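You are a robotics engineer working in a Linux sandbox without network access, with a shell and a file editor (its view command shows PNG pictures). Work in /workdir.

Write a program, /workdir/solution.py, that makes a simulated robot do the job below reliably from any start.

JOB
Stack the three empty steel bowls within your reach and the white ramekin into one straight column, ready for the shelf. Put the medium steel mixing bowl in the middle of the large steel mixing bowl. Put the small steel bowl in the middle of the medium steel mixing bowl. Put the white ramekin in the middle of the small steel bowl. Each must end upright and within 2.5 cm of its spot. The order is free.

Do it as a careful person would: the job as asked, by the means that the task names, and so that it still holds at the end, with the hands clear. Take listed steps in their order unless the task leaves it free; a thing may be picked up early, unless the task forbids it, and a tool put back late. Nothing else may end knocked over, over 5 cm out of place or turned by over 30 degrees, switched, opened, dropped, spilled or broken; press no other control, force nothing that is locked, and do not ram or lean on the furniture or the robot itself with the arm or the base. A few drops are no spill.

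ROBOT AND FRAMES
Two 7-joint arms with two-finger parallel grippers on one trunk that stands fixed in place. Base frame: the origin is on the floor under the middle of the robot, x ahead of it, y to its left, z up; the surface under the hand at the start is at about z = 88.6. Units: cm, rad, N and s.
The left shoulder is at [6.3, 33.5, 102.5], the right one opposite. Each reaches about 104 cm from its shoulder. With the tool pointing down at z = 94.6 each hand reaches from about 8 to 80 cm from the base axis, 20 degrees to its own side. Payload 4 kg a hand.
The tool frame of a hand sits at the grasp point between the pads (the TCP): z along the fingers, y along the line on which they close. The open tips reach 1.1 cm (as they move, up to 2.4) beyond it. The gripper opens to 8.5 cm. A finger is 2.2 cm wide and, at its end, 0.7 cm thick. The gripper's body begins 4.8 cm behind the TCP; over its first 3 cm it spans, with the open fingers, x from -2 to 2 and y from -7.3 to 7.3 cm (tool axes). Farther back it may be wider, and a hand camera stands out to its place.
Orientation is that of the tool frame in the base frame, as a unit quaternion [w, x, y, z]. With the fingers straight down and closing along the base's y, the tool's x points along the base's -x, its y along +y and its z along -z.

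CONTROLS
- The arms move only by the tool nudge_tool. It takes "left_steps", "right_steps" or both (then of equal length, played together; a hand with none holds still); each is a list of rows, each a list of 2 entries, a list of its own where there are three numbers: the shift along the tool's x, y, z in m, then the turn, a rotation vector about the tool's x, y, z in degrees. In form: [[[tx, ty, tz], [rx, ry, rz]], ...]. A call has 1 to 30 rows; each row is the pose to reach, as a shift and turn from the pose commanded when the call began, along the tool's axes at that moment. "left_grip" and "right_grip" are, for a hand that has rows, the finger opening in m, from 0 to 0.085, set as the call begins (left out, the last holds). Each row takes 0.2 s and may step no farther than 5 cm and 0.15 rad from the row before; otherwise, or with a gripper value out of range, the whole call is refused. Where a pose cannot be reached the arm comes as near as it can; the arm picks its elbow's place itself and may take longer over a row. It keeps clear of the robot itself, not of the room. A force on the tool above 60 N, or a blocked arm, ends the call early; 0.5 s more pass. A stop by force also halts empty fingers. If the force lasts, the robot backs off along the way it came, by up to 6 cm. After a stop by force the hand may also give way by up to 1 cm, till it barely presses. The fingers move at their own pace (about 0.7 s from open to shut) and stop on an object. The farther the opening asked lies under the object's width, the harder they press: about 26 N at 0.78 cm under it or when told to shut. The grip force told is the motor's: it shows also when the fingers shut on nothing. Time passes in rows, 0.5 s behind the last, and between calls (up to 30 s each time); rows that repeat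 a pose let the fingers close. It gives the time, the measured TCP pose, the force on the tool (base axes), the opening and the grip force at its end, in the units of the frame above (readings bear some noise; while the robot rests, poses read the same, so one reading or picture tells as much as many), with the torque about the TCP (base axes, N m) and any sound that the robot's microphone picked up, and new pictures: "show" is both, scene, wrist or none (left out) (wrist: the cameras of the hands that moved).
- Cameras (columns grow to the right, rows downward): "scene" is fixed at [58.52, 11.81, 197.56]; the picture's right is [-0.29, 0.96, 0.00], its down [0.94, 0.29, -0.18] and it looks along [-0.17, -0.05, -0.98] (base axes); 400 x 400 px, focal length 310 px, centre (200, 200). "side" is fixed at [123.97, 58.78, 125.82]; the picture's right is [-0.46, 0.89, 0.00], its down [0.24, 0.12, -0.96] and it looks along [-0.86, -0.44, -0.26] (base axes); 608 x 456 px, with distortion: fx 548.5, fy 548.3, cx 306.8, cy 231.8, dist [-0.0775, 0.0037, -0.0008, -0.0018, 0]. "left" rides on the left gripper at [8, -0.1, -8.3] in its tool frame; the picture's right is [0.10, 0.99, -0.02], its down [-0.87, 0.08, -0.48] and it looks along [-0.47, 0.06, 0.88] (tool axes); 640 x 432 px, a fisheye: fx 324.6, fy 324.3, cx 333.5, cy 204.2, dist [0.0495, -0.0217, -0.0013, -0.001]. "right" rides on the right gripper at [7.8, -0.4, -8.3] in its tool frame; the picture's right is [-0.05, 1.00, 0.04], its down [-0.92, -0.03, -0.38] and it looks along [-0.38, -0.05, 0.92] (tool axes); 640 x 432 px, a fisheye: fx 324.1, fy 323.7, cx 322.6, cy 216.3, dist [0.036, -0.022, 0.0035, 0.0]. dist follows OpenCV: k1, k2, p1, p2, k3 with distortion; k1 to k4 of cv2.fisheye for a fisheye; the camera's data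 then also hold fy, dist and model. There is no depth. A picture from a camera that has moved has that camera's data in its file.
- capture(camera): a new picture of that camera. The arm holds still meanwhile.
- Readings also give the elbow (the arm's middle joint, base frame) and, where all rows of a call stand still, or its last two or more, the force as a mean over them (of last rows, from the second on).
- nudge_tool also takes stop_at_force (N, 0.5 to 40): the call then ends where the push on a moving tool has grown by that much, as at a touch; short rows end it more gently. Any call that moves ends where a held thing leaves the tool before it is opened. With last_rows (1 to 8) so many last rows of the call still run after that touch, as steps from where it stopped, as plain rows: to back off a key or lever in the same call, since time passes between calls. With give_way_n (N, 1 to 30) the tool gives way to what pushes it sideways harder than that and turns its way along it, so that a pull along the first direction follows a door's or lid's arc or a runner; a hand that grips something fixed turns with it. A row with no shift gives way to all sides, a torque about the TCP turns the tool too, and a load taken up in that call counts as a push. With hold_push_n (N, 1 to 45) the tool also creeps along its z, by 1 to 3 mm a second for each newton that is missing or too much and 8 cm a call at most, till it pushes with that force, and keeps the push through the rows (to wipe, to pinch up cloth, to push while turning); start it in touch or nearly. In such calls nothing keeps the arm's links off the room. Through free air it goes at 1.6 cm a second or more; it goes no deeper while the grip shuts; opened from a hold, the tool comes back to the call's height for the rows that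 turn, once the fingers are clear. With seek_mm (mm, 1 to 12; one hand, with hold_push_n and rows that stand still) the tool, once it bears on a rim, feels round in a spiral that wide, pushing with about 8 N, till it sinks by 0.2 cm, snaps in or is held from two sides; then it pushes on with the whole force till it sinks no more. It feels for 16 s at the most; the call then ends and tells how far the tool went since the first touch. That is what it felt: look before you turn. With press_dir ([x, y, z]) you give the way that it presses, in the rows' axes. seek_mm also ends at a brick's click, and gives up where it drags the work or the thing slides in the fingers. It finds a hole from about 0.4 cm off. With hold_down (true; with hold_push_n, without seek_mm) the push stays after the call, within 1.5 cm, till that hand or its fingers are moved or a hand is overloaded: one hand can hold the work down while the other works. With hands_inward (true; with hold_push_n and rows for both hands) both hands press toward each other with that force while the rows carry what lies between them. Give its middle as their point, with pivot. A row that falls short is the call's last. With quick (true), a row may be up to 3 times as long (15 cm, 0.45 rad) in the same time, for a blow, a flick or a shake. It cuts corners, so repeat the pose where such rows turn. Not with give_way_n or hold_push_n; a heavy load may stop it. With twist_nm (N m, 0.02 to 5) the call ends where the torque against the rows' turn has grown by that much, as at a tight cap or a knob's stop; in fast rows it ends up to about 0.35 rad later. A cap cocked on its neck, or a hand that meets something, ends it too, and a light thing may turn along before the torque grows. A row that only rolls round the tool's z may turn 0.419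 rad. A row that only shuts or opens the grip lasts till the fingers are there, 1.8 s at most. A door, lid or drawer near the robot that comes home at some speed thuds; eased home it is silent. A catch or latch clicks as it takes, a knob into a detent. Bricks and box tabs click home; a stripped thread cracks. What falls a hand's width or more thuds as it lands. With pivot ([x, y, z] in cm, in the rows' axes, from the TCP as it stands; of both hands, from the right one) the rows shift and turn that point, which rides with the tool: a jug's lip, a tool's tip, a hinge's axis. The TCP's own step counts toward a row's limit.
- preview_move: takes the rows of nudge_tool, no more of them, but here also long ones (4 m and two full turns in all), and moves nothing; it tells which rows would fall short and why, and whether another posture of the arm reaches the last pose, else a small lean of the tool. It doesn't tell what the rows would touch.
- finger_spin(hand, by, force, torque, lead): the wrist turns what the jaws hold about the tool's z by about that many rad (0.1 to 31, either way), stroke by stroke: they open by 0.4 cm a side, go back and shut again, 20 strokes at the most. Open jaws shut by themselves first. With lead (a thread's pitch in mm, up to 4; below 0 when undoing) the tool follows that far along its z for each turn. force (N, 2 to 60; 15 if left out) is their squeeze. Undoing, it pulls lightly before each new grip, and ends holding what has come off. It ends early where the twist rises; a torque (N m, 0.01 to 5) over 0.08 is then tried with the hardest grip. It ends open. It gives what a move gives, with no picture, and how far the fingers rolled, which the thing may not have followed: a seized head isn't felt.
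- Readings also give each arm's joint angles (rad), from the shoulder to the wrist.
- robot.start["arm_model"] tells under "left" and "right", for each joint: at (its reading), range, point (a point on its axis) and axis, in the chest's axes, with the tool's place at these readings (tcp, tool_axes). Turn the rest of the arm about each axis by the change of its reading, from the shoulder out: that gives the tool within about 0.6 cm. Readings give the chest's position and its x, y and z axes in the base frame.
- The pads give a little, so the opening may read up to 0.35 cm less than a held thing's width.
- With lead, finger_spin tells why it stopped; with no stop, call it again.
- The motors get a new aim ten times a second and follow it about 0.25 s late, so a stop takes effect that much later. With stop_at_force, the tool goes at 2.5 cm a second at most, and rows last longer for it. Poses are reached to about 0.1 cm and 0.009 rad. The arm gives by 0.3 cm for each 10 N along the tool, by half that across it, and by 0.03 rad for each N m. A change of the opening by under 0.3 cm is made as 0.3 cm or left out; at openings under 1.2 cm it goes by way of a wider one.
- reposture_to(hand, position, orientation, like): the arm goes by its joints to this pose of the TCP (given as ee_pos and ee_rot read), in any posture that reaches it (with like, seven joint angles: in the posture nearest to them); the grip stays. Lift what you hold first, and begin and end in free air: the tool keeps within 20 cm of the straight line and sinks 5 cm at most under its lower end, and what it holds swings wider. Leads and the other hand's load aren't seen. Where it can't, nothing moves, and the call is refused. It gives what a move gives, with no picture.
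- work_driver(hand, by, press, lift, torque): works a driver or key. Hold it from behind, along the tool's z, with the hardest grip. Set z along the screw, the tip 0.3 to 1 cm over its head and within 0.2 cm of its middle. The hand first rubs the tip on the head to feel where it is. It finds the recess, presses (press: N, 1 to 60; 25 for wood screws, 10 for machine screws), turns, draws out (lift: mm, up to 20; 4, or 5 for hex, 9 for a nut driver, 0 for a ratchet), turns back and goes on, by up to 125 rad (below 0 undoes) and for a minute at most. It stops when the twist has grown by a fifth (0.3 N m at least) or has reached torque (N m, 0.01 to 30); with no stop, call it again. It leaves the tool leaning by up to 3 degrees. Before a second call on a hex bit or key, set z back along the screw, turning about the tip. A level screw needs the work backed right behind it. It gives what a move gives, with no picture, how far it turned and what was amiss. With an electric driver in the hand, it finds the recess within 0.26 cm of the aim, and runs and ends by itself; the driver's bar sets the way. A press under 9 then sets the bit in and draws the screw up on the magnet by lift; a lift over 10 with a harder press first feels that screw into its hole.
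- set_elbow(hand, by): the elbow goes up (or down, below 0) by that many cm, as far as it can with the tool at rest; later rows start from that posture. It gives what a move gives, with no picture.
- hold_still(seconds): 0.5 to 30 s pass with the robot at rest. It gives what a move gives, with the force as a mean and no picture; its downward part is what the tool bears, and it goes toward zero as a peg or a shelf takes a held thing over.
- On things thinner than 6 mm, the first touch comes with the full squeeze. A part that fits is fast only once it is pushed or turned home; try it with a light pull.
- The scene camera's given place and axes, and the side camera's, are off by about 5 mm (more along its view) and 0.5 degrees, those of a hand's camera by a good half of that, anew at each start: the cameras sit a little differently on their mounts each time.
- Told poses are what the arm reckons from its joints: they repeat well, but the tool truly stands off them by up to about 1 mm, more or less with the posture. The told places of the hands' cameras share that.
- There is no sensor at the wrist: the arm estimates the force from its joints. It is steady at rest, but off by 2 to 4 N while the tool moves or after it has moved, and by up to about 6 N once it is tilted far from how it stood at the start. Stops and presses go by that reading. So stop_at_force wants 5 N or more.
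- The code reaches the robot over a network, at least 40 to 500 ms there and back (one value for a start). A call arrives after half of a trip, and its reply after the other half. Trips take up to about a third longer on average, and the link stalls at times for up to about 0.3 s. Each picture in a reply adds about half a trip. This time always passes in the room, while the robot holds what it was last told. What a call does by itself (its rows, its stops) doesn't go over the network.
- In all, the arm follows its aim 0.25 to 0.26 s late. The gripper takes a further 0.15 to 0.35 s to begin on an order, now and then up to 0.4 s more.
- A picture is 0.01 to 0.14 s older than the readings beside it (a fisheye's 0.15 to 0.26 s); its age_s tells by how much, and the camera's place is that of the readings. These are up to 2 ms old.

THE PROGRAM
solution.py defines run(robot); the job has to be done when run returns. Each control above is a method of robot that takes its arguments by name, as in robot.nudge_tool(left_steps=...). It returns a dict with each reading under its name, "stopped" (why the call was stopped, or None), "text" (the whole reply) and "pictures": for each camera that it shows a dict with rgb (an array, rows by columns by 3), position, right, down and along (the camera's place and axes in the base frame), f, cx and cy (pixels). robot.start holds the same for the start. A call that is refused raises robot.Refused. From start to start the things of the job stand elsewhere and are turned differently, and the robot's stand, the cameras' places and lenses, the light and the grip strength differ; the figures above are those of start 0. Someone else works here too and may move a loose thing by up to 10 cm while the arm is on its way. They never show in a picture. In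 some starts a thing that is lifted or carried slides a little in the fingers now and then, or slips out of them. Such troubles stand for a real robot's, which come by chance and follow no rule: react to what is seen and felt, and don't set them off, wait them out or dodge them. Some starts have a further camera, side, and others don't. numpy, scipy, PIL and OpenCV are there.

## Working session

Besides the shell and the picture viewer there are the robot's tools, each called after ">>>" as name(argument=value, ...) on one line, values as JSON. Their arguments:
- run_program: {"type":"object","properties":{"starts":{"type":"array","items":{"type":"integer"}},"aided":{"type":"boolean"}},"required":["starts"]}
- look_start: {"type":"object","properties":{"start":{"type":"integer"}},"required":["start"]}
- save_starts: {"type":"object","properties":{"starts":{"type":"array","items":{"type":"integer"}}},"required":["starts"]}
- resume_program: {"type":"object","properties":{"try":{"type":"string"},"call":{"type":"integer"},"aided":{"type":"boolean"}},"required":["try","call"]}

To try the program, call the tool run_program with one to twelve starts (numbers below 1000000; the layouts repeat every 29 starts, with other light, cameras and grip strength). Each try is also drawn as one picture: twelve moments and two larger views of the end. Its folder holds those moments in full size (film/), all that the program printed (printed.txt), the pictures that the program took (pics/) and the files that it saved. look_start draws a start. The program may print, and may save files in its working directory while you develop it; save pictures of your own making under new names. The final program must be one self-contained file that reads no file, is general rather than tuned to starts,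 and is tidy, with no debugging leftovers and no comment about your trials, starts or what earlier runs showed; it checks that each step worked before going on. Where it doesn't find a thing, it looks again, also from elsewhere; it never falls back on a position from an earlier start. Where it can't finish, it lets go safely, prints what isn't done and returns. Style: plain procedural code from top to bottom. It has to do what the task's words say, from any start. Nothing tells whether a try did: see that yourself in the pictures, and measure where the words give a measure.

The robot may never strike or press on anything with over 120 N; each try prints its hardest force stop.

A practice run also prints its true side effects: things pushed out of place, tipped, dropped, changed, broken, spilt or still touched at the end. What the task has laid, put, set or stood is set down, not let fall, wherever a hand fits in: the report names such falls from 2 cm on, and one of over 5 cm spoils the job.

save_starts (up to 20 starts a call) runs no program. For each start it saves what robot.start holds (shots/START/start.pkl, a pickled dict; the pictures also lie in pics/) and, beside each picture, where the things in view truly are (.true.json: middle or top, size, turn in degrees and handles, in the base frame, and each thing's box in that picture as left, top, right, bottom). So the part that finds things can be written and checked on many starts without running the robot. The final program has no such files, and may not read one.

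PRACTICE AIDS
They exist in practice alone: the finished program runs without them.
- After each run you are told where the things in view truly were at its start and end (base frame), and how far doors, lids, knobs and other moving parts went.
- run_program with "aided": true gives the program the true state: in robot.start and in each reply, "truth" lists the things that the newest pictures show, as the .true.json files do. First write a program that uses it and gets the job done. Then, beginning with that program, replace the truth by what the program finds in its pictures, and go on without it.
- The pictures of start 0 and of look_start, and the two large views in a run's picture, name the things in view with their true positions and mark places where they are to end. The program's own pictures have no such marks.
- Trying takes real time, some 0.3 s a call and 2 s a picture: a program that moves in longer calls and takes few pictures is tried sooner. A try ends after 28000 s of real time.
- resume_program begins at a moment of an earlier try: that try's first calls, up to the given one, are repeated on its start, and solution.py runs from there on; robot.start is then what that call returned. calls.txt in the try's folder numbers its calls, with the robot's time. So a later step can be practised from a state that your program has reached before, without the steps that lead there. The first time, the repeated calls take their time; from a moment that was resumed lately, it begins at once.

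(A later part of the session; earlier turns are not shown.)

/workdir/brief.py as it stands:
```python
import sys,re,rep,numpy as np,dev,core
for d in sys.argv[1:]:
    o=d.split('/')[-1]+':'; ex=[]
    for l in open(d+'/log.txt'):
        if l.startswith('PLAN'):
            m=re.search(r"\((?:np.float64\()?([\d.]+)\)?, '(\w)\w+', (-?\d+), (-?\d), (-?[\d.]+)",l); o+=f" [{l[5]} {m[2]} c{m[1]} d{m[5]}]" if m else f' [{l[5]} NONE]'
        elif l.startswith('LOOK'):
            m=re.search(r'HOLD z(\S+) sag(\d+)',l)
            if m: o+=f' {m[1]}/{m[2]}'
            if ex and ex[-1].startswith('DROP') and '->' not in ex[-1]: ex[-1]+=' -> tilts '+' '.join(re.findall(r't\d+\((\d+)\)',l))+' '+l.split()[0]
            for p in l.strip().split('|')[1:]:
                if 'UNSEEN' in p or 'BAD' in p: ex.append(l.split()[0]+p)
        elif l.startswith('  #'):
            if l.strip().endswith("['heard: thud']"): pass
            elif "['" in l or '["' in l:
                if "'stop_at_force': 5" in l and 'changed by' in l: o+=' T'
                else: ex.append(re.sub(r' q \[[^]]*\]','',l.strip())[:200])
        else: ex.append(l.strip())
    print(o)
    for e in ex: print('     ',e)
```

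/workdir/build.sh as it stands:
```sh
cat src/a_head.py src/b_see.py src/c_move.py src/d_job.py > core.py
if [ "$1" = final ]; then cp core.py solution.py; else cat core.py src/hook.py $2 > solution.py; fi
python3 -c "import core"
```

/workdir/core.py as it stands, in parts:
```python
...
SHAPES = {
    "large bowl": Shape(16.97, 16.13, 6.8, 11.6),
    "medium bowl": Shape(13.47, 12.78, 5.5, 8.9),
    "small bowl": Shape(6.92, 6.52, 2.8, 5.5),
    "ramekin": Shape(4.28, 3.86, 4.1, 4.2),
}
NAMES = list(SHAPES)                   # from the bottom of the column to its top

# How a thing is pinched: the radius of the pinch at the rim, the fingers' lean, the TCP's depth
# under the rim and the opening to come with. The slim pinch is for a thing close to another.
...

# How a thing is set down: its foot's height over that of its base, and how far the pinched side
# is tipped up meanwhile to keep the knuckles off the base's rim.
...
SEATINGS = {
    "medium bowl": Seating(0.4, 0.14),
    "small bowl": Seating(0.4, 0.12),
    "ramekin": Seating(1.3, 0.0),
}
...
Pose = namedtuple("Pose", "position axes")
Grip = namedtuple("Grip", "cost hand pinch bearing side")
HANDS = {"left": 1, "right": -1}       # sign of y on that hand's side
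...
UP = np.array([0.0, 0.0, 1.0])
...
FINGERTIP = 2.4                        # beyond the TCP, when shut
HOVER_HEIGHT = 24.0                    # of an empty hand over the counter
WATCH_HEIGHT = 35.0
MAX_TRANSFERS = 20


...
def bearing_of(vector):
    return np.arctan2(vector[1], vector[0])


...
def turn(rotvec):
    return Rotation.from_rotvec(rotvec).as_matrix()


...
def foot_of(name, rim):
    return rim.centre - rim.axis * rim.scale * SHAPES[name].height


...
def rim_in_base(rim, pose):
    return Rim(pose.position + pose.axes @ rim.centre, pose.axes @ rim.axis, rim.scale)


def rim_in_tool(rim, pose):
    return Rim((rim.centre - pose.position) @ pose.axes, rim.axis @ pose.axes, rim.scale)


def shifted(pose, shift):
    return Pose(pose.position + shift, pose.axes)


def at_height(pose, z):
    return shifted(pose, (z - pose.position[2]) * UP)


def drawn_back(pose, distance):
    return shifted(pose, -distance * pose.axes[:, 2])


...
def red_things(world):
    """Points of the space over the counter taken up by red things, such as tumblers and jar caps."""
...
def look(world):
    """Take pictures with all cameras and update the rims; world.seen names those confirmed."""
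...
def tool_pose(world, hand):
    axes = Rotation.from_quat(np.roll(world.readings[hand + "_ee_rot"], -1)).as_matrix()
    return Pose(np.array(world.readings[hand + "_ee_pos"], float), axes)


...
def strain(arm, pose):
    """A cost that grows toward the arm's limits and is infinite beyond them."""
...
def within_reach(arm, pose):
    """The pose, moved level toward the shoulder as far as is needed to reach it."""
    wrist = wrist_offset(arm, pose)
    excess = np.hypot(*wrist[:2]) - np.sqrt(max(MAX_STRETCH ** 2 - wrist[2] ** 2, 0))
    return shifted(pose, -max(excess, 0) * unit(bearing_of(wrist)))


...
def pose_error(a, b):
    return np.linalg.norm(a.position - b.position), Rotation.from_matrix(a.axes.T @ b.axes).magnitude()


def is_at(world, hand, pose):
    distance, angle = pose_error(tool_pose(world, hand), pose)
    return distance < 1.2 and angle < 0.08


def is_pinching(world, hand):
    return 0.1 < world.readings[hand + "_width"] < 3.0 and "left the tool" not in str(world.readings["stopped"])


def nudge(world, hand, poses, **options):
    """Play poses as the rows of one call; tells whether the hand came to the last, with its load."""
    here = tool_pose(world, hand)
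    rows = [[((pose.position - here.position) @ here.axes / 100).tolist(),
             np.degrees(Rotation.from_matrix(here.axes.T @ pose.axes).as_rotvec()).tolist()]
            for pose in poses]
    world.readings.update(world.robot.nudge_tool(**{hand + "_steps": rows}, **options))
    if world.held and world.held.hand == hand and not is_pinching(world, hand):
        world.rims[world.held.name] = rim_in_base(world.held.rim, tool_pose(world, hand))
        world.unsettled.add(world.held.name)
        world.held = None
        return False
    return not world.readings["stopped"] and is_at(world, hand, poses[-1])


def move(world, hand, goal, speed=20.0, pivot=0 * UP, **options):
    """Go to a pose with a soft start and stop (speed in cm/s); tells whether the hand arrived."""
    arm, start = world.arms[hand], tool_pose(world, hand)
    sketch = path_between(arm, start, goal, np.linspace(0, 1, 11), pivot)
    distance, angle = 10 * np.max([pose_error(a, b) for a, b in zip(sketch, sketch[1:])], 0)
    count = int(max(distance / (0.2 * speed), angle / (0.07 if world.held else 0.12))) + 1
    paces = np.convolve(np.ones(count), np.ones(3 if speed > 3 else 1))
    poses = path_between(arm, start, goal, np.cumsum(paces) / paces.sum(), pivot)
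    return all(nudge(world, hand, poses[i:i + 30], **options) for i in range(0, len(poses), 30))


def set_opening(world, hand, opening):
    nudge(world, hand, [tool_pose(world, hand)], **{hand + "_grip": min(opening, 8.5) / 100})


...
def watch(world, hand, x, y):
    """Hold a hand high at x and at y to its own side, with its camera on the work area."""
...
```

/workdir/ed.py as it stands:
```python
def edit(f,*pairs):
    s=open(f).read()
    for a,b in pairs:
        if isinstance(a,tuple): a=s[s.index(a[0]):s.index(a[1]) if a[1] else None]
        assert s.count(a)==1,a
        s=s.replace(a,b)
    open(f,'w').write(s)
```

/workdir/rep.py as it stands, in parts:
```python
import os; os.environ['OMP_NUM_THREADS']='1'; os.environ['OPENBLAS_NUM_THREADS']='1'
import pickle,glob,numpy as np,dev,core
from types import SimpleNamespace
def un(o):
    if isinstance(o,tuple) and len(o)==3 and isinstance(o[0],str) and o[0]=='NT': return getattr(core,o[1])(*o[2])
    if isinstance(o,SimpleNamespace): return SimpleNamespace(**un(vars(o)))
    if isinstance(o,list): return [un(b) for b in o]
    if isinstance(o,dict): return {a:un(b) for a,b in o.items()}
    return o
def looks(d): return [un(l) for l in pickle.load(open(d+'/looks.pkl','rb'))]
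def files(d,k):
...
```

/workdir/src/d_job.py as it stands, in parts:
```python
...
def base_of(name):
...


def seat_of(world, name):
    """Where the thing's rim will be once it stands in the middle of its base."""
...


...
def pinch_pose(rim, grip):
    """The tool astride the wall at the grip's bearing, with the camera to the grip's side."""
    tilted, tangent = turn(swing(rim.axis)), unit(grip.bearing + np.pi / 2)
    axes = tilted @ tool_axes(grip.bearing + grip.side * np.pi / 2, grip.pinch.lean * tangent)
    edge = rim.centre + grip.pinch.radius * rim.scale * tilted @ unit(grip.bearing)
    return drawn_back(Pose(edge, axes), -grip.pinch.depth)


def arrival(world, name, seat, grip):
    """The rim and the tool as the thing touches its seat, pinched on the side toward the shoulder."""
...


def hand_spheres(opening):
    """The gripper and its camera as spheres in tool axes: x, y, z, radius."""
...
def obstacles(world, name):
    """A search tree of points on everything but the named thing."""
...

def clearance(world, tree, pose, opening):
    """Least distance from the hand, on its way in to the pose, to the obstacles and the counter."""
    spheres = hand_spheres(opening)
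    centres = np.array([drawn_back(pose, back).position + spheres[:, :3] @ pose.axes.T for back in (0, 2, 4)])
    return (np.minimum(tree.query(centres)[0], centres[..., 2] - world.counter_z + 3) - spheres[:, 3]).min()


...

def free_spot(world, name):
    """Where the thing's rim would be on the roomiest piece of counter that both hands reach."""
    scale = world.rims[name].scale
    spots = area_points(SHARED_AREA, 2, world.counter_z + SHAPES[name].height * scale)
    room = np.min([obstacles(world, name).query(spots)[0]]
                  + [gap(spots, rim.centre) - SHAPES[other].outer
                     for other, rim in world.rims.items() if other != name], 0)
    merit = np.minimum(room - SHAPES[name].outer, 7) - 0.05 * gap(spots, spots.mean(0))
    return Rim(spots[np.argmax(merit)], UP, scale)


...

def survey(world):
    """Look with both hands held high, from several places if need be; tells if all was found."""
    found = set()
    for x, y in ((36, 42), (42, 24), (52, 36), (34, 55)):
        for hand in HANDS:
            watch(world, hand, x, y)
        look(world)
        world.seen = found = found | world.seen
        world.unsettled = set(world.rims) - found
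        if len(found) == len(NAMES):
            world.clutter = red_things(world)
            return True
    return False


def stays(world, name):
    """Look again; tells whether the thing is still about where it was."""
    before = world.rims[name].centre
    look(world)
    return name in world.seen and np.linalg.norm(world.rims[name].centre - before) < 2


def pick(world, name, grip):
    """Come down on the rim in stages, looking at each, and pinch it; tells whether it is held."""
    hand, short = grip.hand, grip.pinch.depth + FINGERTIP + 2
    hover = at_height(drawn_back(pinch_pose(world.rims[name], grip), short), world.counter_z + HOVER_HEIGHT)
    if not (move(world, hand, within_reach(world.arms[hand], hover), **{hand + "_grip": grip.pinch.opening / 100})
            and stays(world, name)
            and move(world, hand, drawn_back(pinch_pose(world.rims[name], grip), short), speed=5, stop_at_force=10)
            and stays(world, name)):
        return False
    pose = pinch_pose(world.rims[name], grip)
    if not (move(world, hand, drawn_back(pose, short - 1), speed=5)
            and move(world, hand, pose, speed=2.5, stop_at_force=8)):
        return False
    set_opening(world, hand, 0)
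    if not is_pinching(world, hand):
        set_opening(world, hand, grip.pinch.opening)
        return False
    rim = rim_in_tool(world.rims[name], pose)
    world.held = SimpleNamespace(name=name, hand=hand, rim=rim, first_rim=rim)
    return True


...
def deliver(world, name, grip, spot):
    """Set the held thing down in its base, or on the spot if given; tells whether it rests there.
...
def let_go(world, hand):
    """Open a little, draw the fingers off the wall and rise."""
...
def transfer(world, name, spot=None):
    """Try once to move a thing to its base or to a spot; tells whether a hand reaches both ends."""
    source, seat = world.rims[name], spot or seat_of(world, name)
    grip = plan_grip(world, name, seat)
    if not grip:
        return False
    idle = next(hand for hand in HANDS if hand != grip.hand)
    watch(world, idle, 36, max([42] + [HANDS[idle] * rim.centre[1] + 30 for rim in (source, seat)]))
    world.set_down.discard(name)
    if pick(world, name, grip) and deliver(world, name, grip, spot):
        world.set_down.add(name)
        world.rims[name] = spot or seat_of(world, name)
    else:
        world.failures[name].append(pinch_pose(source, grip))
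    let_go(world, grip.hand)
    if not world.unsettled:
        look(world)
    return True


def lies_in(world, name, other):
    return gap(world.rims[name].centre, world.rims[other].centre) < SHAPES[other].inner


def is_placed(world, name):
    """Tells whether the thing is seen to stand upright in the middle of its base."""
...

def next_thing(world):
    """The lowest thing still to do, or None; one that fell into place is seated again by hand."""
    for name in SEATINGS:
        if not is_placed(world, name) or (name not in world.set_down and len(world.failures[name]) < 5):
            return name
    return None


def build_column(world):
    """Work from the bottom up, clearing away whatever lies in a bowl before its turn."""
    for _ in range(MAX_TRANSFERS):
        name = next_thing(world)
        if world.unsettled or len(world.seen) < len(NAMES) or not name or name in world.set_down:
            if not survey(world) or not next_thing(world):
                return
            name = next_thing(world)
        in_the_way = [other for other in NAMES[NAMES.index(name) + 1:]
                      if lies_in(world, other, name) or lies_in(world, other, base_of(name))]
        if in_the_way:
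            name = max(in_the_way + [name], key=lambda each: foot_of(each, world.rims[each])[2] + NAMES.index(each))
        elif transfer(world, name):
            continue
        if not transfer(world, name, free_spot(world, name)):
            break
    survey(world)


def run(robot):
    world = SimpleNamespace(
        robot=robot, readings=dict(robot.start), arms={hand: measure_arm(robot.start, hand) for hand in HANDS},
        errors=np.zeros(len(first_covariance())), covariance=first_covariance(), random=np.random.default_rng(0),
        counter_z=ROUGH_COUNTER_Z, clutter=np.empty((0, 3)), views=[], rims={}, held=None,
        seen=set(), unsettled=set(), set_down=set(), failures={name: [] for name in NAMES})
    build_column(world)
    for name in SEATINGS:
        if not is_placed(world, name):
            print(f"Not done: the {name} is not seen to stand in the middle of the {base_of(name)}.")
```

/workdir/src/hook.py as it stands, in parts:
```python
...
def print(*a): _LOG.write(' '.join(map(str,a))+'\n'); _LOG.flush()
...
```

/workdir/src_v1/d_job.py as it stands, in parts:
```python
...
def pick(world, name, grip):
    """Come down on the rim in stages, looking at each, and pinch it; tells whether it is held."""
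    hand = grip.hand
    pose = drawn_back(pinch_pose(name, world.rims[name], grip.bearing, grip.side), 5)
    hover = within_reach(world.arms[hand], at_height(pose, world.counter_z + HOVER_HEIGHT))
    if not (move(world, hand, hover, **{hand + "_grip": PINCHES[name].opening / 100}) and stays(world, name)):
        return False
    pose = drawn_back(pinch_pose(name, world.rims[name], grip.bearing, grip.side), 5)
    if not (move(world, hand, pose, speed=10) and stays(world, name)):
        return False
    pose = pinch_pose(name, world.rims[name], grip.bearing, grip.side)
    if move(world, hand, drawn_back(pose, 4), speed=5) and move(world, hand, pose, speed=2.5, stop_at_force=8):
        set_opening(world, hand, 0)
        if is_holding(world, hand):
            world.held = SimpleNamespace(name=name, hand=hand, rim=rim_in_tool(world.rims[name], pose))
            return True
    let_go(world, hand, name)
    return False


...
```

```bash
cd /workdir && cp -r src src_v2 && cat > e1.py <<'E'
from ed import edit
edit('src/a_head.py',
(('# How a thing is pinched','# How a thing is set down'),
'''# How a thing is pinched: the radius of the pinch at the rim, the fingers' lean out of the thing
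# and pitch along its rim, the TCP's depth under the rim, the opening to come with, the room that
# the hand needs, and a cost. The first holds best; the others are for a thing close to another.
Pinch = namedtuple("Pinch", "radius lean pitch depth opening room cost")
PINCHES = {
    "medium bowl": [Pinch(12.5, 0.38, 0.0, 1.8, 5.0, 0.3, 0),
                    Pinch(12.1, 0.06, 0.0, -0.4, 2.4, -0.6, 12)],
    "small bowl": [Pinch(6.5, 0.30, 0.0, 0.5, 4.0, 0.3, 0),
                   Pinch(6.3, 0.15, 0.0, -0.4, 2.4, -0.4, 12)],
    "ramekin": [Pinch(3.9, 0.05, 0.0, -0.2, 3.6, 0.3, 0),
                Pinch(3.8, 0.05, 0.45, -0.2, 3.0, 0.0, 10),
                Pinch(3.7, 0.05, 0.0, -0.6, 2.2, -0.4, 12)],
}

'''),
('''WATCH_HEIGHT = 35.0
''','''WATCH_HEIGHT = 35.0
WATCH_PLACES = ((36, 42), (42, 24), (52, 36), (34, 55))            # x, and y to the hand's own side
'''))
edit('src/c_move.py',
(('    world.readings.update(world.robot.nudge_tool','def move('),
'''    try:
        world.readings.update(world.robot.nudge_tool(**{hand + "_steps": rows}, **options))
    except world.robot.Refused:
        world.readings["stopped"] = None
        return False
    if world.held and world.held.hand == hand and not is_pinching(world, hand):
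        note_slip(world)
        return False
    return not world.readings["stopped"] and is_at(world, hand, poses[-1])


'''),
('''def nudge(''','''def note_slip(world):
    """The held thing has left the fingers: it, and whatever it hit, has to be found anew."""
    held, world.held = world.held, None
    print(f"The {held.name} slipped out of the fingers.")
    world.rims[held.name] = rim_in_base(held.rim, tool_pose(world, held.hand))
    world.unsettled.add(held.name)
    world.seen = set()


def nudge('''))
edit('src/d_job.py',
('''    return drawn_back(Pose(edge, axes), -grip.pinch.depth)
''','''    return drawn_back(Pose(edge, axes @ turn([0, grip.pinch.pitch, 0])), -grip.pinch.depth)


def approach(world, rim, grip):
    """The poses on the way to a pinch: hovering high, with the tips 2 cm short of the rim, and astride."""
    astride = pinch_pose(rim, grip)
    short = drawn_back(astride, grip.pinch.depth + FINGERTIP + 2)
    hover = within_reach(world.arms[grip.hand], at_height(short, world.counter_z + HOVER_HEIGHT))
    return hover, short, astride
'''),
(('def clearance(','def free_spot('),
'''def clearance(world, tree, poses, opening):
    """Least distance from the hand, on its way through the poses, to the obstacles and the counter."""
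    spheres = hand_spheres(opening)
    stations = np.array([pose.position + spheres[:, :3] @ pose.axes.T for pose in poses])
    centres = np.linspace(stations[:-1], stations[1:], 20)
    distances = tree.query(centres, distance_upper_bound=10)[0]
    return (np.minimum(distances, centres[..., 2] - world.counter_z + 3) - spheres[:, 3]).min()


def grip_cost(world, name, seat, grip, tree):
    """Grows with tight room, with strain on the arm at either end, and with earlier failures of the like."""
    arm, way = world.arms[grip.hand], approach(world, world.rims[name], grip)
    start, end = way[-1], arrival(world, name, seat, grip)[1]
    effort = (max(strain(arm, pose) for pose in way + (shifted(start, 7 * UP),))
              + max(strain(arm, shifted(end, z * UP)) for z in (0, SHAPES[base_of(name)].height + 1)))
    if np.isinf(effort):
        return np.inf
    room = clearance(world, tree, way, grip.pinch.opening)
    tightness = max(4 - room, 0) ** 2 + 30 * max(0.5 - room, 0) if room > grip.pinch.room else np.inf
    repeats = sum(max(1 - pose_error(start, failed)[1], 0) for failed in world.failures[name])
    return grip.cost + effort + tightness + 4 * repeats


def plan_grip(world, name, seat):
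    """The best hand and place on the rim to take the thing to the seat, or None."""
    tree, grips = obstacles(world, name), []
    for hand, pinch, side, away in product(HANDS, PINCHES[name], (1, -1), np.radians(range(-180, 180, 15))):
        bearing = bearing_of(world.arms[hand].shoulder - world.rims[name].centre) + away
        grip = Grip(pinch.cost + 0.5 * away ** 2, hand, pinch, bearing, side)
        grips.append(grip._replace(cost=grip_cost(world, name, seat, grip, tree)))
    return min(grips) if np.isfinite(min(grips).cost) else None


'''),
(('def survey(','def stays('),
'''def survey(world):
    """Look with both hands high and clear; from other places too, if a thing is missing or seems amiss."""
    for x, y in WATCH_PLACES:
        for hand in HANDS:
            watch(world, hand, x, y)
        seen_before = world.seen
        look(world)
        world.seen |= seen_before
        world.unsettled = set(world.rims) - world.seen
        if len(world.seen) == len(NAMES) and all(is_placed(world, name) for name in world.seated):
            break
    world.clutter = red_things(world)


'''),
(('    hand, short = grip.hand, grip.pinch.depth','    set_opening(world, hand, 0)'),
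'''    hand = grip.hand
    hover = approach(world, world.rims[name], grip)[0]
    if not (move(world, hand, hover, **{hand + "_grip": grip.pinch.opening / 100}) and stays(world, name)):
        return False
    short = approach(world, world.rims[name], grip)[1]
    if not (move(world, hand, short, speed=5, stop_at_force=10) and stays(world, name)):
        return False
    short, astride = approach(world, world.rims[name], grip)[1:]
    if not (move(world, hand, drawn_back(short, -1), speed=5)
            and move(world, hand, astride, speed=2.5, stop_at_force=8)):
        return False
'''),
('rim = rim_in_tool(world.rims[name], pose)','rim = rim_in_tool(world.rims[name], astride)'),
(('    world.set_down.discard(name)','def lies_in('),
'''    world.seated.discard(name)
    if pick(world, name, grip) and deliver(world, name, grip, spot):
        world.rims[name] = spot or seat_of(world, name)
        if not spot:
            world.seated.add(name)
    else:
        world.failures[name].append(pinch_pose(source, grip))
    let_go(world, grip.hand)
    if name not in world.unsettled:
        look(world)
    return True


'''),
(('def next_thing(','def run('),
'''def next_gap(world):
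    """The lowest thing still to do, or None; one that fell into place is seated again by hand."""
    for name in SEATINGS:
        if not is_placed(world, name) or (name not in world.seated and len(world.failures[name]) < 5):
            return name
    return None


def advance(world):
    """Move the next thing, or first clear away what lies in it or in its base; tells if a move was made."""
    name = next_gap(world)
    if not name:
        return False
    bowls = {name, base_of(name)} & world.seen
    in_the_way = [other for other in NAMES[NAMES.index(name) + 1:]
                  if other in world.seen and any(lies_in(world, other, bowl) for bowl in bowls)]
    if len(bowls) < 2 and world.seated.issuperset(in_the_way):
        return False
    if in_the_way:
        heights = {each: foot_of(each, world.rims[each])[2] + NAMES.index(each)
                   for each in in_the_way + [name] if each in world.seen}
        name = max(heights, key=heights.get)
    elif transfer(world, name):
        return True
    return transfer(world, name, free_spot(world, name))


'''),
('''        seen=set(), unsettled=set(), set_down=set(), failures={name: [] for name in NAMES})
    build_column(world)
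''','''        seen=set(), unsettled=set(), seated=set(), failures={name: [] for name in NAMES})
    survey(world)
    for _ in range(MAX_TRANSFERS):
        if not advance(world):
            break
        survey(world)
'''))
E
python3 e1.py && sh build.sh && cat > t1.py <<'E'
import rep,core,numpy as np,sys,time
from core import *
from types import SimpleNamespace
def W(d,k):
    L=rep.looks(d)[k]; w=SimpleNamespace(**L['pre']); w.rims=L['rims']; w.failures={n:[] for n in NAMES}; return w
def show(w,name):
    rim,tree=w.rims[name],obstacles(w,name)
    for p in PINCHES[name]:
        out=[]
        for b in range(0,360,30):
            g=Grip(0,'right',p,np.radians(b),1)
            out.append(f'{clearance(w,tree,approach(w,rim,g),p.opening):.1f}')
        print('  ',name,p.cost,' '.join(out))
    t=time.time(); g=plan_grip(w,name,seat_of(w,name)); print('  plan',g and (round(g.cost,1),g.hand,g.pinch.cost,round(np.degrees(g.bearing)),g.side),round(time.time()-t,1))
    if g: print('   tool z',pinch_pose(rim,g).axes[:,2].round(2),'x',pinch_pose(rim,g).axes[:,0].round(2))
if __name__=='__main__':
  for d,k,n in (('runs/011_start45',5,'medium bowl'),('runs/011_start39',5,'medium bowl'),('runs/011_start41',8,'medium bowl'),('runs/011_start45',47,'ramekin'),('runs/008_start11',-1,'ramekin'),('runs/008_start11',-1,'small bowl'),('runs/008_start11',-1,'medium bowl'),('runs/008_start11',1,'medium bowl'),('runs/008_start11',1,'ramekin'),('runs/008_start11',1,'small bowl')):
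    w=W(d,k); print(d); show(w,n)
E
python3 t1.py
```

```text
runs/011_start45
   medium bowl 0 -0.6 -0.6 -0.6 -0.6 -0.6 -0.6 -0.6 -0.6 -0.6 -0.6 -0.6 -0.6
   medium bowl 12 -0.3 -0.4 -0.4 -0.3 -0.2 -0.2 -0.1 -0.1 -0.1 -0.1 -0.2 -0.3
  plan (np.float64(39.7), 'right', 12, -143, 1) 0.1
   tool z [ 0.04  0.04 -1.  ] x [ 0.61 -0.79 -0.  ]
runs/011_start39
   medium bowl 0 -0.6 -0.5 -0.6 -0.6 -0.5 -0.6 -0.6 -0.6 -0.6 -0.7 -0.7 -0.6
   medium bowl 12 0.3 0.4 0.4 0.4 0.3 0.1 -0.0 -0.1 -0.2 -0.1 -0.0 0.2
  plan (np.float64(26.1), 'right', 12, -263, -1) 0.1
   tool z [ 0.01 -0.04 -1.  ] x [ 0.99  0.12 -0.  ]
runs/011_start41
   medium bowl 0 -0.2 -0.5 -0.6 -0.2 -0.4 -0.6 -0.3 -0.2 -0.3 -0.2 -0.6 -0.4
   medium bowl 12 0.4 0.4 0.4 0.3 0.1 0.2 0.5 0.2 0.2 0.5 0.4 0.3
  plan (np.float64(24.0), 'right', 12, -185, -1) 0.1
   tool z [ 0.04 -0.03 -1.  ] x [ 0.09  1.   -0.03]
runs/011_start45
   ramekin 0 -0.6 -0.2 -0.6 -0.8 -0.7 -0.7 -0.3 -0.4 -0.7 -0.5 -0.3 -1.4
   ramekin 10 -0.9 -1.6 -1.5 -1.3 -0.0 1.6 2.1 2.0 -1.0 -1.7 -0.6 -1.4
   ramekin 12 -0.4 -0.0 -0.4 -0.6 -0.5 -0.5 -0.1 -0.0 -0.6 -0.6 -0.3 -1.0
  plan (np.float64(15.2), 'left', 10, 175, 1) 0.2
   tool z [ 0.01 -0.46 -0.89] x [-0.09 -0.89  0.46]
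runs/008_start11
   ramekin 0 -0.6 -0.7 -0.7 -0.7 -0.7 -0.7 -0.7 -0.5 -0.3 -0.3 -0.4 -0.6
   ramekin 10 -0.2 -0.2 -0.3 -0.4 -0.4 -0.3 -0.3 -0.3 -0.1 -0.1 -0.1 -0.2
   ramekin 12 0.3 0.2 0.2 0.1 0.1 0.1 0.2 0.4 0.5 0.6 0.5 0.4
  plan (np.float64(24.6), 'right', 12, -109, 1) 0.2
   tool z [ 0.   -0.04 -1.  ] x [ 0.95 -0.32  0.01]
runs/008_start11
   small bowl 0 -0.9 -0.8 -0.8 -0.8 -0.8 -0.9 -1.1 -1.3 -1.5 -1.4 -1.2 -1.0
   small bowl 12 0.1 0.2 0.2 0.1 0.1 0.0 0.0 0.0 0.0 0.0 0.1 0.1
  plan (np.float64(39.7), 'right', 12, -259, -1) 0.1
   tool z [ 0.03 -0.14 -0.99] x [ 0.98  0.2  -0.  ]
runs/008_start11
   medium bowl 0 -0.6 -0.6 -0.5 -0.6 -0.6 -0.7 -0.6 -0.5 -0.6 -0.6 -0.6 -0.6
   medium bowl 12 -0.2 -0.2 -0.1 -0.1 -0.1 -0.1 -0.2 -0.2 -0.3 -0.3 -0.3 -0.2
  plan (np.float64(42.0), 'right', 12, -258, -1) 0.1
   tool z [ 0.01 -0.05 -1.  ] x [ 0.98  0.2  -0.  ]
runs/008_start11
   medium bowl 0 7.0 6.9 6.8 6.8 6.9 2.5 3.2 4.6 2.1 6.4 7.1 7.1
   medium bowl 12 9.9 9.8 9.8 9.8 9.8 5.5 6.0 10.0 5.7 9.2 10.1 10.0
  plan (np.float64(0.0), 'right', 0, -145, -1) 0.1
   tool z [ 0.3   0.2  -0.93] x [-0.58  0.81 -0.01]
runs/008_start11
   ramekin 0 4.7 3.8 0.6 0.5 3.6 5.0 4.2 1.3 1.3 1.7 1.4 4.5
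   ramekin 10 0.5 3.0 1.5 0.3 1.9 3.7 4.6 5.4 5.4 3.5 0.7 1.4
   ramekin 12 5.1 4.1 1.5 1.4 4.0 5.4 4.3 1.6 1.7 2.1 1.8 4.7
  plan (np.float64(0.0), 'left', 0, 136, -1) 0.2
   tool z [ 0.01 -0.08 -1.  ] x [ 0.69  0.72 -0.05]
runs/008_start11
   small bowl 0 -0.5 1.5 1.2 0.4 4.3 5.1 5.2 5.2 2.0 2.0 2.3 -1.0
   small bowl 12 0.8 2.8 2.7 1.9 5.9 6.4 6.5 6.5 3.7 3.7 3.6 0.6
  plan (np.float64(0.3), 'left', 0, 186, 1) 0.1
   tool z [ 0.29  0.02 -0.96] x [ 0.11 -0.99  0.01]
```

```bash
cd /workdir && cat > e2.py <<'E'
from ed import edit
edit('src/d_job.py',
(('def next_gap(','def advance('),
'''def next_thing(world):
    """The lowest thing still to do, or None. One that fell into place is seated again, if a hand fits in."""
    for name in SEATINGS:
        if not is_placed(world, name):
            return name
        fell_in = name not in world.seated and len(world.failures[name]) < 5
        if fell_in and plan_grip(world, name, seat_of(world, name)):
            return name
    return None


'''),('name = next_gap(world)','name = next_thing(world)'))
E
python3 e2.py; cat > src/again.py <<'E'

# development only: take each thing out of its seat once more, and do without the side camera
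_transfer0=transfer; _AG=set()
def transfer(w,n,spot=None):
    r=_transfer0(w,n,spot)
    if n in w.seated and n not in _AG: _AG.add(n); w.seated.discard(n); print('AGAIN',n)
    return r
_run1=run
def run(robot):
    robot.start['pictures'].pop('side',None); _run1(robot)
E
sh build.sh dev src/again.py
```

```text
(no output)
```

>>> run_program(starts=[46,47,48,58,59,60], aided=true)

```text
start 46: the program ran to its end; ended at 820 s after 435 calls; force stops 0; side effects: none; picture: runs/012_start46/film.png
truly, at the start (base frame, cm): steel mixing bowl middle [59.5, 25.2, 92.4], turned -158.0 degrees; line bowl top [47.9, -17.1, 88.4], turned -172.0 degrees; small steel bowl middle [33.7, 29.9, 90.8], turned 14.0 degrees; bowl m top [59.5, 25.2, 88.4], turned -158.0 degrees; ramekin middle [31.3, 14.5, 90.1], turned 111.0 degrees; bowl s top [33.7, 29.9, 88.4], turned 14.0 degrees; large steel mixing bowl middle [47.9, -17.1, 93.8], turned -172.0 degrees; red tumbler middle [36.3, 51.6, 94.8], turned 161.0 degrees; garlic powder jar middle [72.1, -24.3, 97.6], turned -93.0 degrees
truly, at the end (base frame, cm): steel mixing bowl middle [47.8, -16.8, 92.8], turned -130.0 degrees; line bowl top [47.8, -16.8, 88.4], turned -172.0 degrees; small steel bowl middle [48.0, -16.3, 91.6], turned -46.0 degrees; bowl m top [47.8, -16.8, 88.8], turned -130.0 degrees; ramekin middle [48.0, -16.3, 92.2], turned -105.0 degrees; bowl s top [48.0, -16.3, 89.2], turned -46.0 degrees; red tumbler middle [36.3, 51.6, 94.8], turned 161.0 degrees; white vinegar bottle middle [35.1, 67.7, 99.8], turned -177.0 degrees; large steel mixing bowl middle [47.8, -16.8, 93.8], turned -172.0 degrees

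start 47: the program ran to its end; ended at 495 s after 283 calls; force stops 0; side effects: none; picture: runs/012_start47/film.png
truly, at the start (base frame, cm): steel mixing bowl middle [67.7, 20.7, 93.7], turned 167.0 degrees; line bowl top [56.2, -12.4, 89.7], turned -106.0 degrees; small steel bowl middle [39.6, 32.2, 92.0], turned -66.0 degrees; bowl m top [67.7, 20.7, 89.7], turned 167.0 degrees; ramekin middle [45.7, 16.0, 91.4], turned -113.0 degrees; bowl s top [39.6, 32.2, 89.7], turned -66.0 degrees; red tumbler middle [46.9, 50.8, 96.0], turned -122.0 degrees; large steel mixing bowl middle [56.2, -12.4, 95.1], turned -106.0 degrees; white vinegar bottle middle [47.1, 69.1, 101.3], turned -178.0 degrees
truly, at the end (base frame, cm): steel mixing bowl middle [57.2, -12.5, 94.2], turned 123.0 degrees; line bowl top [56.4, -12.3, 89.7], turned -106.0 degrees; small steel bowl middle [57.3, -12.3, 93.0], turned -90.0 degrees; bowl m top [57.3, -12.5, 90.2], turned 123.0 degrees; ramekin middle [57.4, -12.4, 93.6], turned 138.0 degrees; bowl s top [57.4, -12.3, 90.6], turned -90.0 degrees; red tumbler middle [46.9, 50.8, 96.0], turned -122.0 degrees; white vinegar bottle middle [47.1, 69.1, 101.3], turned -178.0 degrees

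start 48: the program ran to its end; ended at 544 s after 283 calls; force stops 0; side effects: none; picture: runs/012_start48/film.png
truly, at the start (base frame, cm): steel mixing bowl middle [65.4, 1.8, 93.9], turned 12.0 degrees; line bowl top [41.6, -31.2, 89.8], turned 90.0 degrees; small steel bowl middle [39.5, 10.9, 92.2], turned 172.0 degrees; bowl m top [65.4, 1.8, 89.8], turned 12.0 degrees; ramekin middle [40.9, -6.8, 91.5], turned -163.0 degrees; bowl s top [39.5, 10.9, 89.8], turned 172.0 degrees; large steel mixing bowl middle [41.6, -31.2, 95.2], turned 90.0 degrees; red tumbler middle [36.2, 39.5, 96.2], turned -134.0 degrees; garlic powder jar middle [73.4, -35.2, 98.5], turned -77.0 degrees
truly, at the end (base frame, cm): steel mixing bowl middle [43.0, -31.2, 94.3], turned -147.0 degrees; line bowl top [43.0, -31.3, 89.8], turned 90.0 degrees; small steel bowl middle [44.0, -31.3, 93.0], turned 128.0 degrees; bowl m top [43.0, -31.2, 90.2], turned -147.0 degrees; ramekin middle [43.9, -31.2, 93.7], turned -28.0 degrees; bowl s top [44.0, -31.3, 90.6], turned 128.0 degrees; red tumbler middle [36.2, 39.5, 96.2], turned -134.0 degrees; white vinegar bottle middle [37.1, 61.3, 102.6], turned -138.0 degrees; large steel mixing bowl middle [43.0, -31.3, 95.2], turned 90.0 degrees

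start 58: the program ran to its end; ended at 520 s after 297 calls; force stops 0; side effects: none; picture: runs/012_start58/film.png
truly, at the start (base frame, cm): steel mixing bowl middle [68.6, 23.5, 93.0], turned -99.0 degrees; line bowl top [47.1, -16.9, 89.0], turned -166.0 degrees; small steel bowl middle [36.5, 38.6, 91.4], turned 73.0 degrees; bowl m top [68.6, 23.5, 89.0], turned -99.0 degrees; ramekin middle [40.7, 13.2, 90.7], turned -27.0 degrees; bowl s top [36.5, 38.6, 89.0], turned 73.0 degrees; large steel mixing bowl middle [47.1, -16.9, 94.4], turned -166.0 degrees; red tumbler middle [38.5, 53.6, 95.4], turned 166.0 degrees; white vinegar bottle middle [30.7, 69.4, 101.1], turned -142.0 degrees
truly, at the end (base frame, cm): steel mixing bowl middle [47.1, -16.6, 93.4], turned -143.0 degrees; line bowl top [47.0, -16.6, 89.0], turned -167.0 degrees; small steel bowl middle [46.7, -15.2, 92.2], turned -63.0 degrees; bowl m top [47.1, -16.6, 89.4], turned -143.0 degrees; ramekin middle [46.7, -15.2, 92.9], turned 54.0 degrees; bowl s top [46.7, -15.2, 89.8], turned -63.0 degrees; red tumbler middle [38.5, 53.6, 95.4], turned 166.0 degrees; white vinegar bottle middle [30.7, 69.4, 101.1], turned -142.0 degrees; large steel mixing bowl middle [47.0, -16.6, 94.4], turned -167.0 degrees

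start 59: the program ran to its end; ended at 466 s after 263 calls; force stops 0; side effects: none; picture: runs/012_start59/film.png
truly, at the start (base frame, cm): steel mixing bowl middle [62.5, -1.7, 94.2], turned -104.0 degrees; line bowl top [49.1, -34.8, 90.1], turned 173.0 degrees; small steel bowl middle [37.7, 9.9, 92.5], turned 169.0 degrees; bowl m top [62.5, -1.7, 90.1], turned -104.0 degrees; ramekin middle [36.2, -6.5, 91.9], turned 36.0 degrees; bowl s top [37.7, 9.9, 90.1], turned 169.0 degrees; large steel mixing bowl middle [49.1, -34.8, 95.5], turned 173.0 degrees; red tumbler middle [41.0, 36.0, 96.5], turned 125.0 degrees; garlic powder jar middle [76.9, -38.6, 100.1], turned -130.0 degrees
truly, at the end (base frame, cm): steel mixing bowl middle [49.0, -34.7, 94.6], turned -130.0 degrees; line bowl top [49.2, -34.6, 90.1], turned 175.0 degrees; small steel bowl middle [49.0, -34.7, 93.3], turned -150.0 degrees; bowl m top [49.0, -34.7, 90.6], turned -130.0 degrees; ramekin middle [48.9, -34.5, 94.0], turned 73.0 degrees; bowl s top [49.0, -34.7, 91.0], turned -150.0 degrees; red tumbler middle [41.0, 36.0, 96.5], turned 125.0 degrees; white vinegar bottle middle [45.3, 54.4, 101.9], turned 122.0 degrees; large steel mixing bowl middle [49.2, -34.6, 95.5], turned 175.0 degrees

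start 60: the program ran to its end; ended at 901 s after 469 calls; force stops 0; side effects: none; picture: runs/012_start60/film.png
truly, at the start (base frame, cm): steel mixing bowl middle [72.6, 8.7, 93.3], turned 172.0 degrees; line bowl top [46.7, -23.7, 89.3], turned 16.0 degrees; small steel bowl middle [44.4, 21.0, 91.6], turned 63.0 degrees; bowl m top [72.6, 8.7, 89.3], turned 172.0 degrees; ramekin middle [49.5, 1.0, 91.0], turned -164.0 degrees; bowl s top [44.4, 21.0, 89.3], turned 63.0 degrees; large steel mixing bowl middle [46.7, -23.7, 94.7], turned 16.0 degrees; red tumbler middle [40.2, 38.5, 95.6], turned 147.0 degrees
truly, at the end (base frame, cm): steel mixing bowl middle [48.6, -24.7, 93.7], turned 36.0 degrees; line bowl top [48.6, -24.6, 89.3], turned 15.0 degrees; small steel bowl middle [49.0, -24.6, 92.4], turned 124.0 degrees; bowl m top [48.6, -24.7, 89.7], turned 36.0 degrees; ramekin middle [49.2, -24.8, 93.1], turned -99.0 degrees; bowl s top [49.0, -24.6, 90.1], turned 124.0 degrees; red tumbler middle [40.2, 38.5, 95.6], turned 147.0 degrees; white vinegar bottle middle [39.5, 59.7, 101.5], turned 148.0 degrees; large steel mixing bowl middle [48.6, -24.6, 94.7], turned 15.0 degrees
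```

```bash
cd /workdir && python3 brief.py runs/012_* | cut -c1-420 | grep -v AGAIN | head -100
```

```text
012_start46: [m l c0.0 d1.8] -1.8/1 -1.9/1 -2.2/1 T [m r c49.9 d-0.4] [m r c49.9 d-0.4] [m r c49.4 d-0.4] [m r c49.4 d-0.4] 0.4/0 0.5/9 0.8/9 T [s r c1.0 d0.5] -0.5/5 -0.9/8 -0.9/7 T [s r c19.0 d-0.4] [s r c19.0 d-0.4] 0.6/8 0.7/7 0.3/7 T [r r c0.0 d-0.2] 0.3/1 -0.1/1 -0.1/1 T [r r c22.6 d-0.6] [r r c22.6 d-0.6] [r r c23.4 d-0.6] [r r c23.4 d-0.6] [r r c24.7 d-0.6] [r r c24.7 d-0.6] 0.4/1 0.1/2 0.2/2 T [r r c25.5 d-0
      LOOK5 s UNSEEN 0.17/0.26 t1(0) e-0.0-0.3+0.1 
      #56 117.5 nudge r n7 {'stop_at_force': 8} [36.4, -21.1, 98.05] F [-1.6, 0.5, 1.4] w 2.4 0.1 ["stopped in row 7 (right hand): the force on the tool changed by as much as was asked; the commanded pose n
      LOOK14 m* UNSEEN 0.18/0.25 t0(9) e+0.9+0.1+2.2 
      LOOK19 l UNSEEN 0.20/0.18 t0 @47.7,-16.8,93.8 
      LOOK19 m UNSEEN 0.24/0.10 t0(0) e-0.1+0.0+0.1 
      LOOK20 l UNSEEN 0.19/0.07 t0 @47.7,-16.8,93.8 
      LOOK20 m UNSEEN 0.20/0.08 t0(0) e-0.1+0.0+0.1 
      LOOK21 l UNSEEN 0.23/0.22 t0 @47.7,-16.8,93.8 
      LOOK21 m UNSEEN 0.20/0.16 t0(0) e-0.1+0.0+0.1 
      LOOK34 m UNSEEN 0.28/0.14 t1(0) e+0.0+0.1+0.1 
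      #230 439.7 nudge r n10  [46.95, -13.18, 104.16] F [-1.9, 1.2, -0.6] w 0.0 24.2 ['stopped in row 8 (right hand): the held thing left the tool; the commanded pose is now the measured one']
      The ramekin slipped out of the fingers.
      #249 483.6 nudge r n10  [44.67, -15.09, 103.78] F [-0.8, 2.7, 0.7] w 0.0 21.4 ['stopped in row 7 (right hand): the held thing left the tool; the commanded pose is now the measured one']
      The ramekin slipped out of the fingers.
      LOOK57 s UNSEEN 0.23/0.18 t0(0) e+0.1+0.1+0.4 
      LOOK59 l UNSEEN 0.24/0.07 t0(0) e-0.0+0.0-0.0 
      LOOK60 l UNSEEN 0.23/0.12 t0(0) e-0.0+0.0-0.0 
      LOOK60 m UNSEEN 0.13/0.06 t0(0) e+0.0+0.0-0.0 
      LOOK60 s UNSEEN 0.21/0.19 t1(0) e+0.1+0.0+0.1 
012_start47: [m l c0.1 d1.8] -1.5/2 -1.8/2 -1.9/2 T [m r c24.8 d-0.4] [m r c24.8 d-0.4] [m r c44.2 d-0.4] [m r c44.2 d-0.4] [m r c29.9 d-0.4] [m r c29.9 d-0.4] [m r c39.3 d-0.4] [m r c39.3 d-0.4] [m r c42.0 d-0.4] [m r c42.0 d-0.4] [s l c1.5 d0.5] -0.5/0 -0.3/2 -0.1/1 T [s r c22.9 d-0.4] [s r c22.9 d-0.4] 1.0/3 0.8/4 0.7/4 T [r l c2.6 d-0.2] -0.2/2 -0.1/2 0.3/4 T [r r c30.9 d-0.6] [r r c30.9 d-0.6] 0.7/2 0.6/1 0.5/3 
      LOOK2 s UNSEEN 0.23/0.21 t2(0) e+0.4-0.0-0.0 
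      #53 98.3 nudge r n7 {'stop_at_force': 8} [46.73, -4.23, 99.97] F [0.0, 0.6, 0.8] w 2.39 0.0 ["stopped in row 7 (right hand): the force on the tool changed by as much as was asked; the commanded pose n
      #72 131.9 nudge r n6 {'stop_at_force': 8} [44.63, -10.53, 99.19] F [0.4, -0.2, 2.2] w 2.39 0.0 ["stopped in row 6 (right hand): the force on the tool changed by as much as was asked; the commanded pos
      #91 165.5 nudge r n7 {'stop_at_force': 8} [45.18, -10.72, 99.19] F [-0.2, -0.4, 2.6] w 2.39 0.1 ["stopped in row 7 (right hand): the force on the tool changed by as much as was asked; the commanded po
      #110 198.4 nudge r n6 {'stop_at_force': 8} [45.09, -10.82, 99.11] F [-0.9, 0.7, 1.9] w 2.39 0.1 ["stopped in row 6 (right hand): the force on the tool changed by as much as was asked; the commanded po
      #129 231.2 nudge r n6 {'stop_at_force': 8} [45.24, -10.71, 99.07] F [-0.8, -0.2, 1.9] w 2.44 0.3 ["stopped in row 6 (right hand): the force on the tool changed by as much as was asked; the commanded p
      LOOK30 s* UNSEEN 0.35/0.13 t1(3) e+1.1-0.3+0.2 
012_start48: [m r c0.6 d1.8] [m r c1.5 d1.8] -1.7/3 -1.7/3 -1.7/2 T [m r c44.0 d-0.4] [m r c44.0 d-0.4] [m r c22.2 d-0.4] [m r c40.7 d-0.4] [m r c40.7 d-0.4] 0.9/9 0.9/8 0.8/8 T [s r c0.0 d0.5] -0.6/2 -0.5/3 -0.5/3 T [s r c21.8 d-0.4] [s r c21.8 d-0.4] 0.4/0 0.2/7 0.4/6 T [r r c0.3 d-0.2] 0.2/1 0.2/1 0.2/1 T [r r c27.6 d-0.6] [r r c27.6 d-0.6] 0.6/1 0.6/0 1.0/1 T
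      LOOK14 m 0.39/-0.21 t2(7) e+0.2+0.7+0.9 BAD 
      #95 186.5 nudge r n11  [30.47, -26.38, 114.14] F [1.4, -0.3, -2.0] w 0.0 32.8 ['stopped in row 11 (right hand): the held thing left the tool; the commanded pose is now the measured one']
      The medium bowl slipped out of the fingers.
      LOOK35 s* UNSEEN 0.32/0.00 t1(7) e+0.6+0.8+0.9 
012_start58: [m l c0.0 d1.8] -2.0/2 -1.9/2 -2.0/2 T [m r c49.8 d-0.4] [m r c49.8 d-0.4] [m r c35.1 d-0.4] [m r c35.1 d-0.4] [m r c39.6 d-0.4] [m r c39.6 d-0.4] [m r c38.3 d-0.4] [m r c38.3 d-0.4] [m r c40.3 d-0.4] [m r c40.3 d-0.4] [s l c0.9 d0.5] 0.0/1 0.3/3 0.4/4 T [s r c18.6 d-0.4] [s r c18.6 d-0.4] 0.4/1 0.3/6 0.5/5 T [r l c0.6 d-0.2] 0.3/1 0.2/2 0.5/1 T [r r c25.6 d-0.6] [r r c25.6 d-0.6] 0.8/2 0.9/2 1.1/1 T
      LOOK13 l UNSEEN 0.22/0.07 t0(0) e+0.0-0.1-0.0 
      #77 141.8 nudge r n7 {'stop_at_force': 8} [48.78, -3.67, 101.93] F [0.9, -3.0, 3.7] w 2.35 0.1 ["stopped in row 3 (right hand): the force on the tool changed by as much as was asked; the commanded pos
      LOOK17 l UNSEEN 0.22/0.12 t0(0) e-0.0-0.1-0.1 
      #97 176.6 nudge r n7 {'stop_at_force': 8} [48.88, -3.71, 102.02] F [0.9, -1.5, 4.5] w 2.35 0.0 ["stopped in row 3 (right hand): the force on the tool changed by as much as was asked; the commanded pos
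      LOOK21 l UNSEEN 0.25/0.07 t0(0) e+0.1-0.1+0.0 
      #117 211.1 nudge r n7 {'stop_at_force': 8} [48.81, -3.6, 102.02] F [0.1, -2.2, 3.1] w 2.35 0.0 ["stopped in row 4 (right hand): the force on the tool changed by as much as was asked; the commanded pos
      LOOK25 l UNSEEN 0.21/0.11 t0(0) e+0.0-0.0-0.0 
      LOOK25 m UNSEEN 0.25/0.10 t2(2) e+0.0-0.1+0.0 
012_start59: [m r c0.0 d1.8] -1.9/2 -1.8/1 -1.5/2 T [m r c45.4 d-0.4] [m r c45.4 d-0.4] [m r c47.0 d-0.4] [m r c47.0 d-0.4] 0.8/11 0.8/11 0.8/11 T [s r c0.0 d0.5] [s r c0.5 d0.5] -0.4/1 -0.3/1 -0.4/1 T [s r c21.1 d-0.4] [s r c21.1 d-0.4] 0.4/0 0.9/1 0.7/3 T [r r c0.0 d-0.2] 0.2/1 0.3/0 0.6/1 T [r r c25.0 d-0.6] [r r c25.0 d-0.6] 0.6/0 0.9/2 1.3/4 T
      LOOK2 l UNSEEN 0.24/-0.00 t0(0) e+0.1-0.0-0.2 
      #53 105.0 nudge r n7 {'stop_at_force': 8} [36.79, -34.19, 99.79] F [2.6, 0.4, 4.7] w 2.37 0.1 ["stopped in row 7 (right hand): the force on the tool changed by as much as was asked; the commanded pose
      LOOK20 r 0.34/0.13 t3(0) e+0.4-0.8-0.6 BAD
      LOOK32 s* UNSEEN 0.34/0.16 t0(5) e+0.3-0.5+0.6 
      LOOK46 r* UNSEEN 0.24/0.00 t1(3) e-0.4-0.0+0.5 HOLD z0.6 sag0 lean3
012_start60: [m l c0.3 d1.8] -1.1/5 -0.9/5 -0.5/6 T [m r c26.6 d-0.4] [m r c26.6 d-0.4] 1.1/14 [m r c31.1 d-0.4] [m r c31.1 d-0.4] 0.6/13 0.5/18 0.3/21 [m r c39.9 d-0.4] [m r c39.9 d-0.4] 0.4/0 0.3/26 [m r c40.6 d-0.4] [m r c40.6 d-0.4] 0.8/11 0.6/12 0.6/12 T [s r c0.1 d0.5] -0.5/3 -0.6/4 -0.5/6 T [s r c17.8 d-0.4] [s r c17.8 d-0.4] 0.9/1 0.8/2 0.5/2 T [r r c0.6 d-0.2] 0.7/3 0.4/0 0.5/2 T [r r c24.3 d-0.6] [r r c24.3
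      LOOK4 r UNSEEN 0.15/0.21 t2(0) e-0.0-0.3-0.0 HOLD z-0.9 sag5 lean18
      LOOK5 r UNSEEN 0.22/0.21 t2(0) e-0.0-0.3-0.0 HOLD z-0.5 sag6 lean16
      LOOK6 r UNSEEN 0.16/0.28 t2(0) e-0.0-0.3-0.0
      #61 119.5 nudge r n10  [36.15, -27.06, 116.28] F [0.1, -0.9, 1.3] w 0.0 18.1 ['stopped in row 10 (right hand): the held thing left the tool; the commanded pose is now the measured one']
      The medium bowl slipped out of the fingers.
      #93 191.3 nudge r n13  [36.61, -26.29, 114.32] F [0.3, -0.7, -1.5] w 0.0 17.1 ['stopped in row 11 (right hand): the held thing left the tool; the commanded pose is now the measured one']
      The medium bowl slipped out of the fingers.
      LOOK19 l UNSEEN 0.20/0.11 t0(0) e-0.0-0.0+0.2 
      LOOK20 m* UNSEEN 0.10/0.32 t1(13) e-0.3-1.2+3.2 
      #119 250.2 nudge r n6 {'stop_at_force': 9} [39.77, -25.25, 117.38] F [-1.6, 0.3, 0.6] w 0.0 16.0 ['stopped in row 6 (right hand): the held thing left the tool; the commanded pose is now the measured o
      The medium bowl slipped out of the fingers.
      LOOK25 l UNSEEN 0.27/0.07 t1(0) e-0.5-0.2-0.1 
      LOOK35 s 0.49/0.25 t0(0) e-0.2+0.2+1.4 BAD 
      LOOK37 s 0.50/0.22 t0(0) e-0.1+0.4+1.3 BAD 
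      LOOK38 l UNSEEN 0.24/0.17 t0(0) e+0.0-0.1+0.0 
      LOOK42 s 0.54/0.20 t0(0) e-0.2+0.2+1.1 BAD 
      LOOK45 m UNSEEN 0.24/0.11 t0(0) e+0.0-0.0+0.1 
      LOOK45 s UNSEEN 0.22/0.24 t1(0) e-0.1-0.1+0.2 
      LOOK49 s 0.56/0.22 t1(0) e-0.1+0.2+1.0 BAD 
      #284 566.5 nudge r n10  [47.43, -28.72, 102.29] F [1.3, 1.2, -1.7] w 0.0 17.9 ['stopped in row 6 (right hand): the held thing left the tool; the commanded pose is now the measured one']
      The ramekin slipped out of the fingers.
      LOOK55 l UNSEEN 0.24/0.14 t0(0) e-0.1-0.1+0.1 
      LOOK65 s 0.42/0.25 t3(0) e+0.4+0.0+1.0 BAD 
      LOOK82 s UNSEEN 0.24/0.23 t1(0) e-0.1+0.1+0.2 
```

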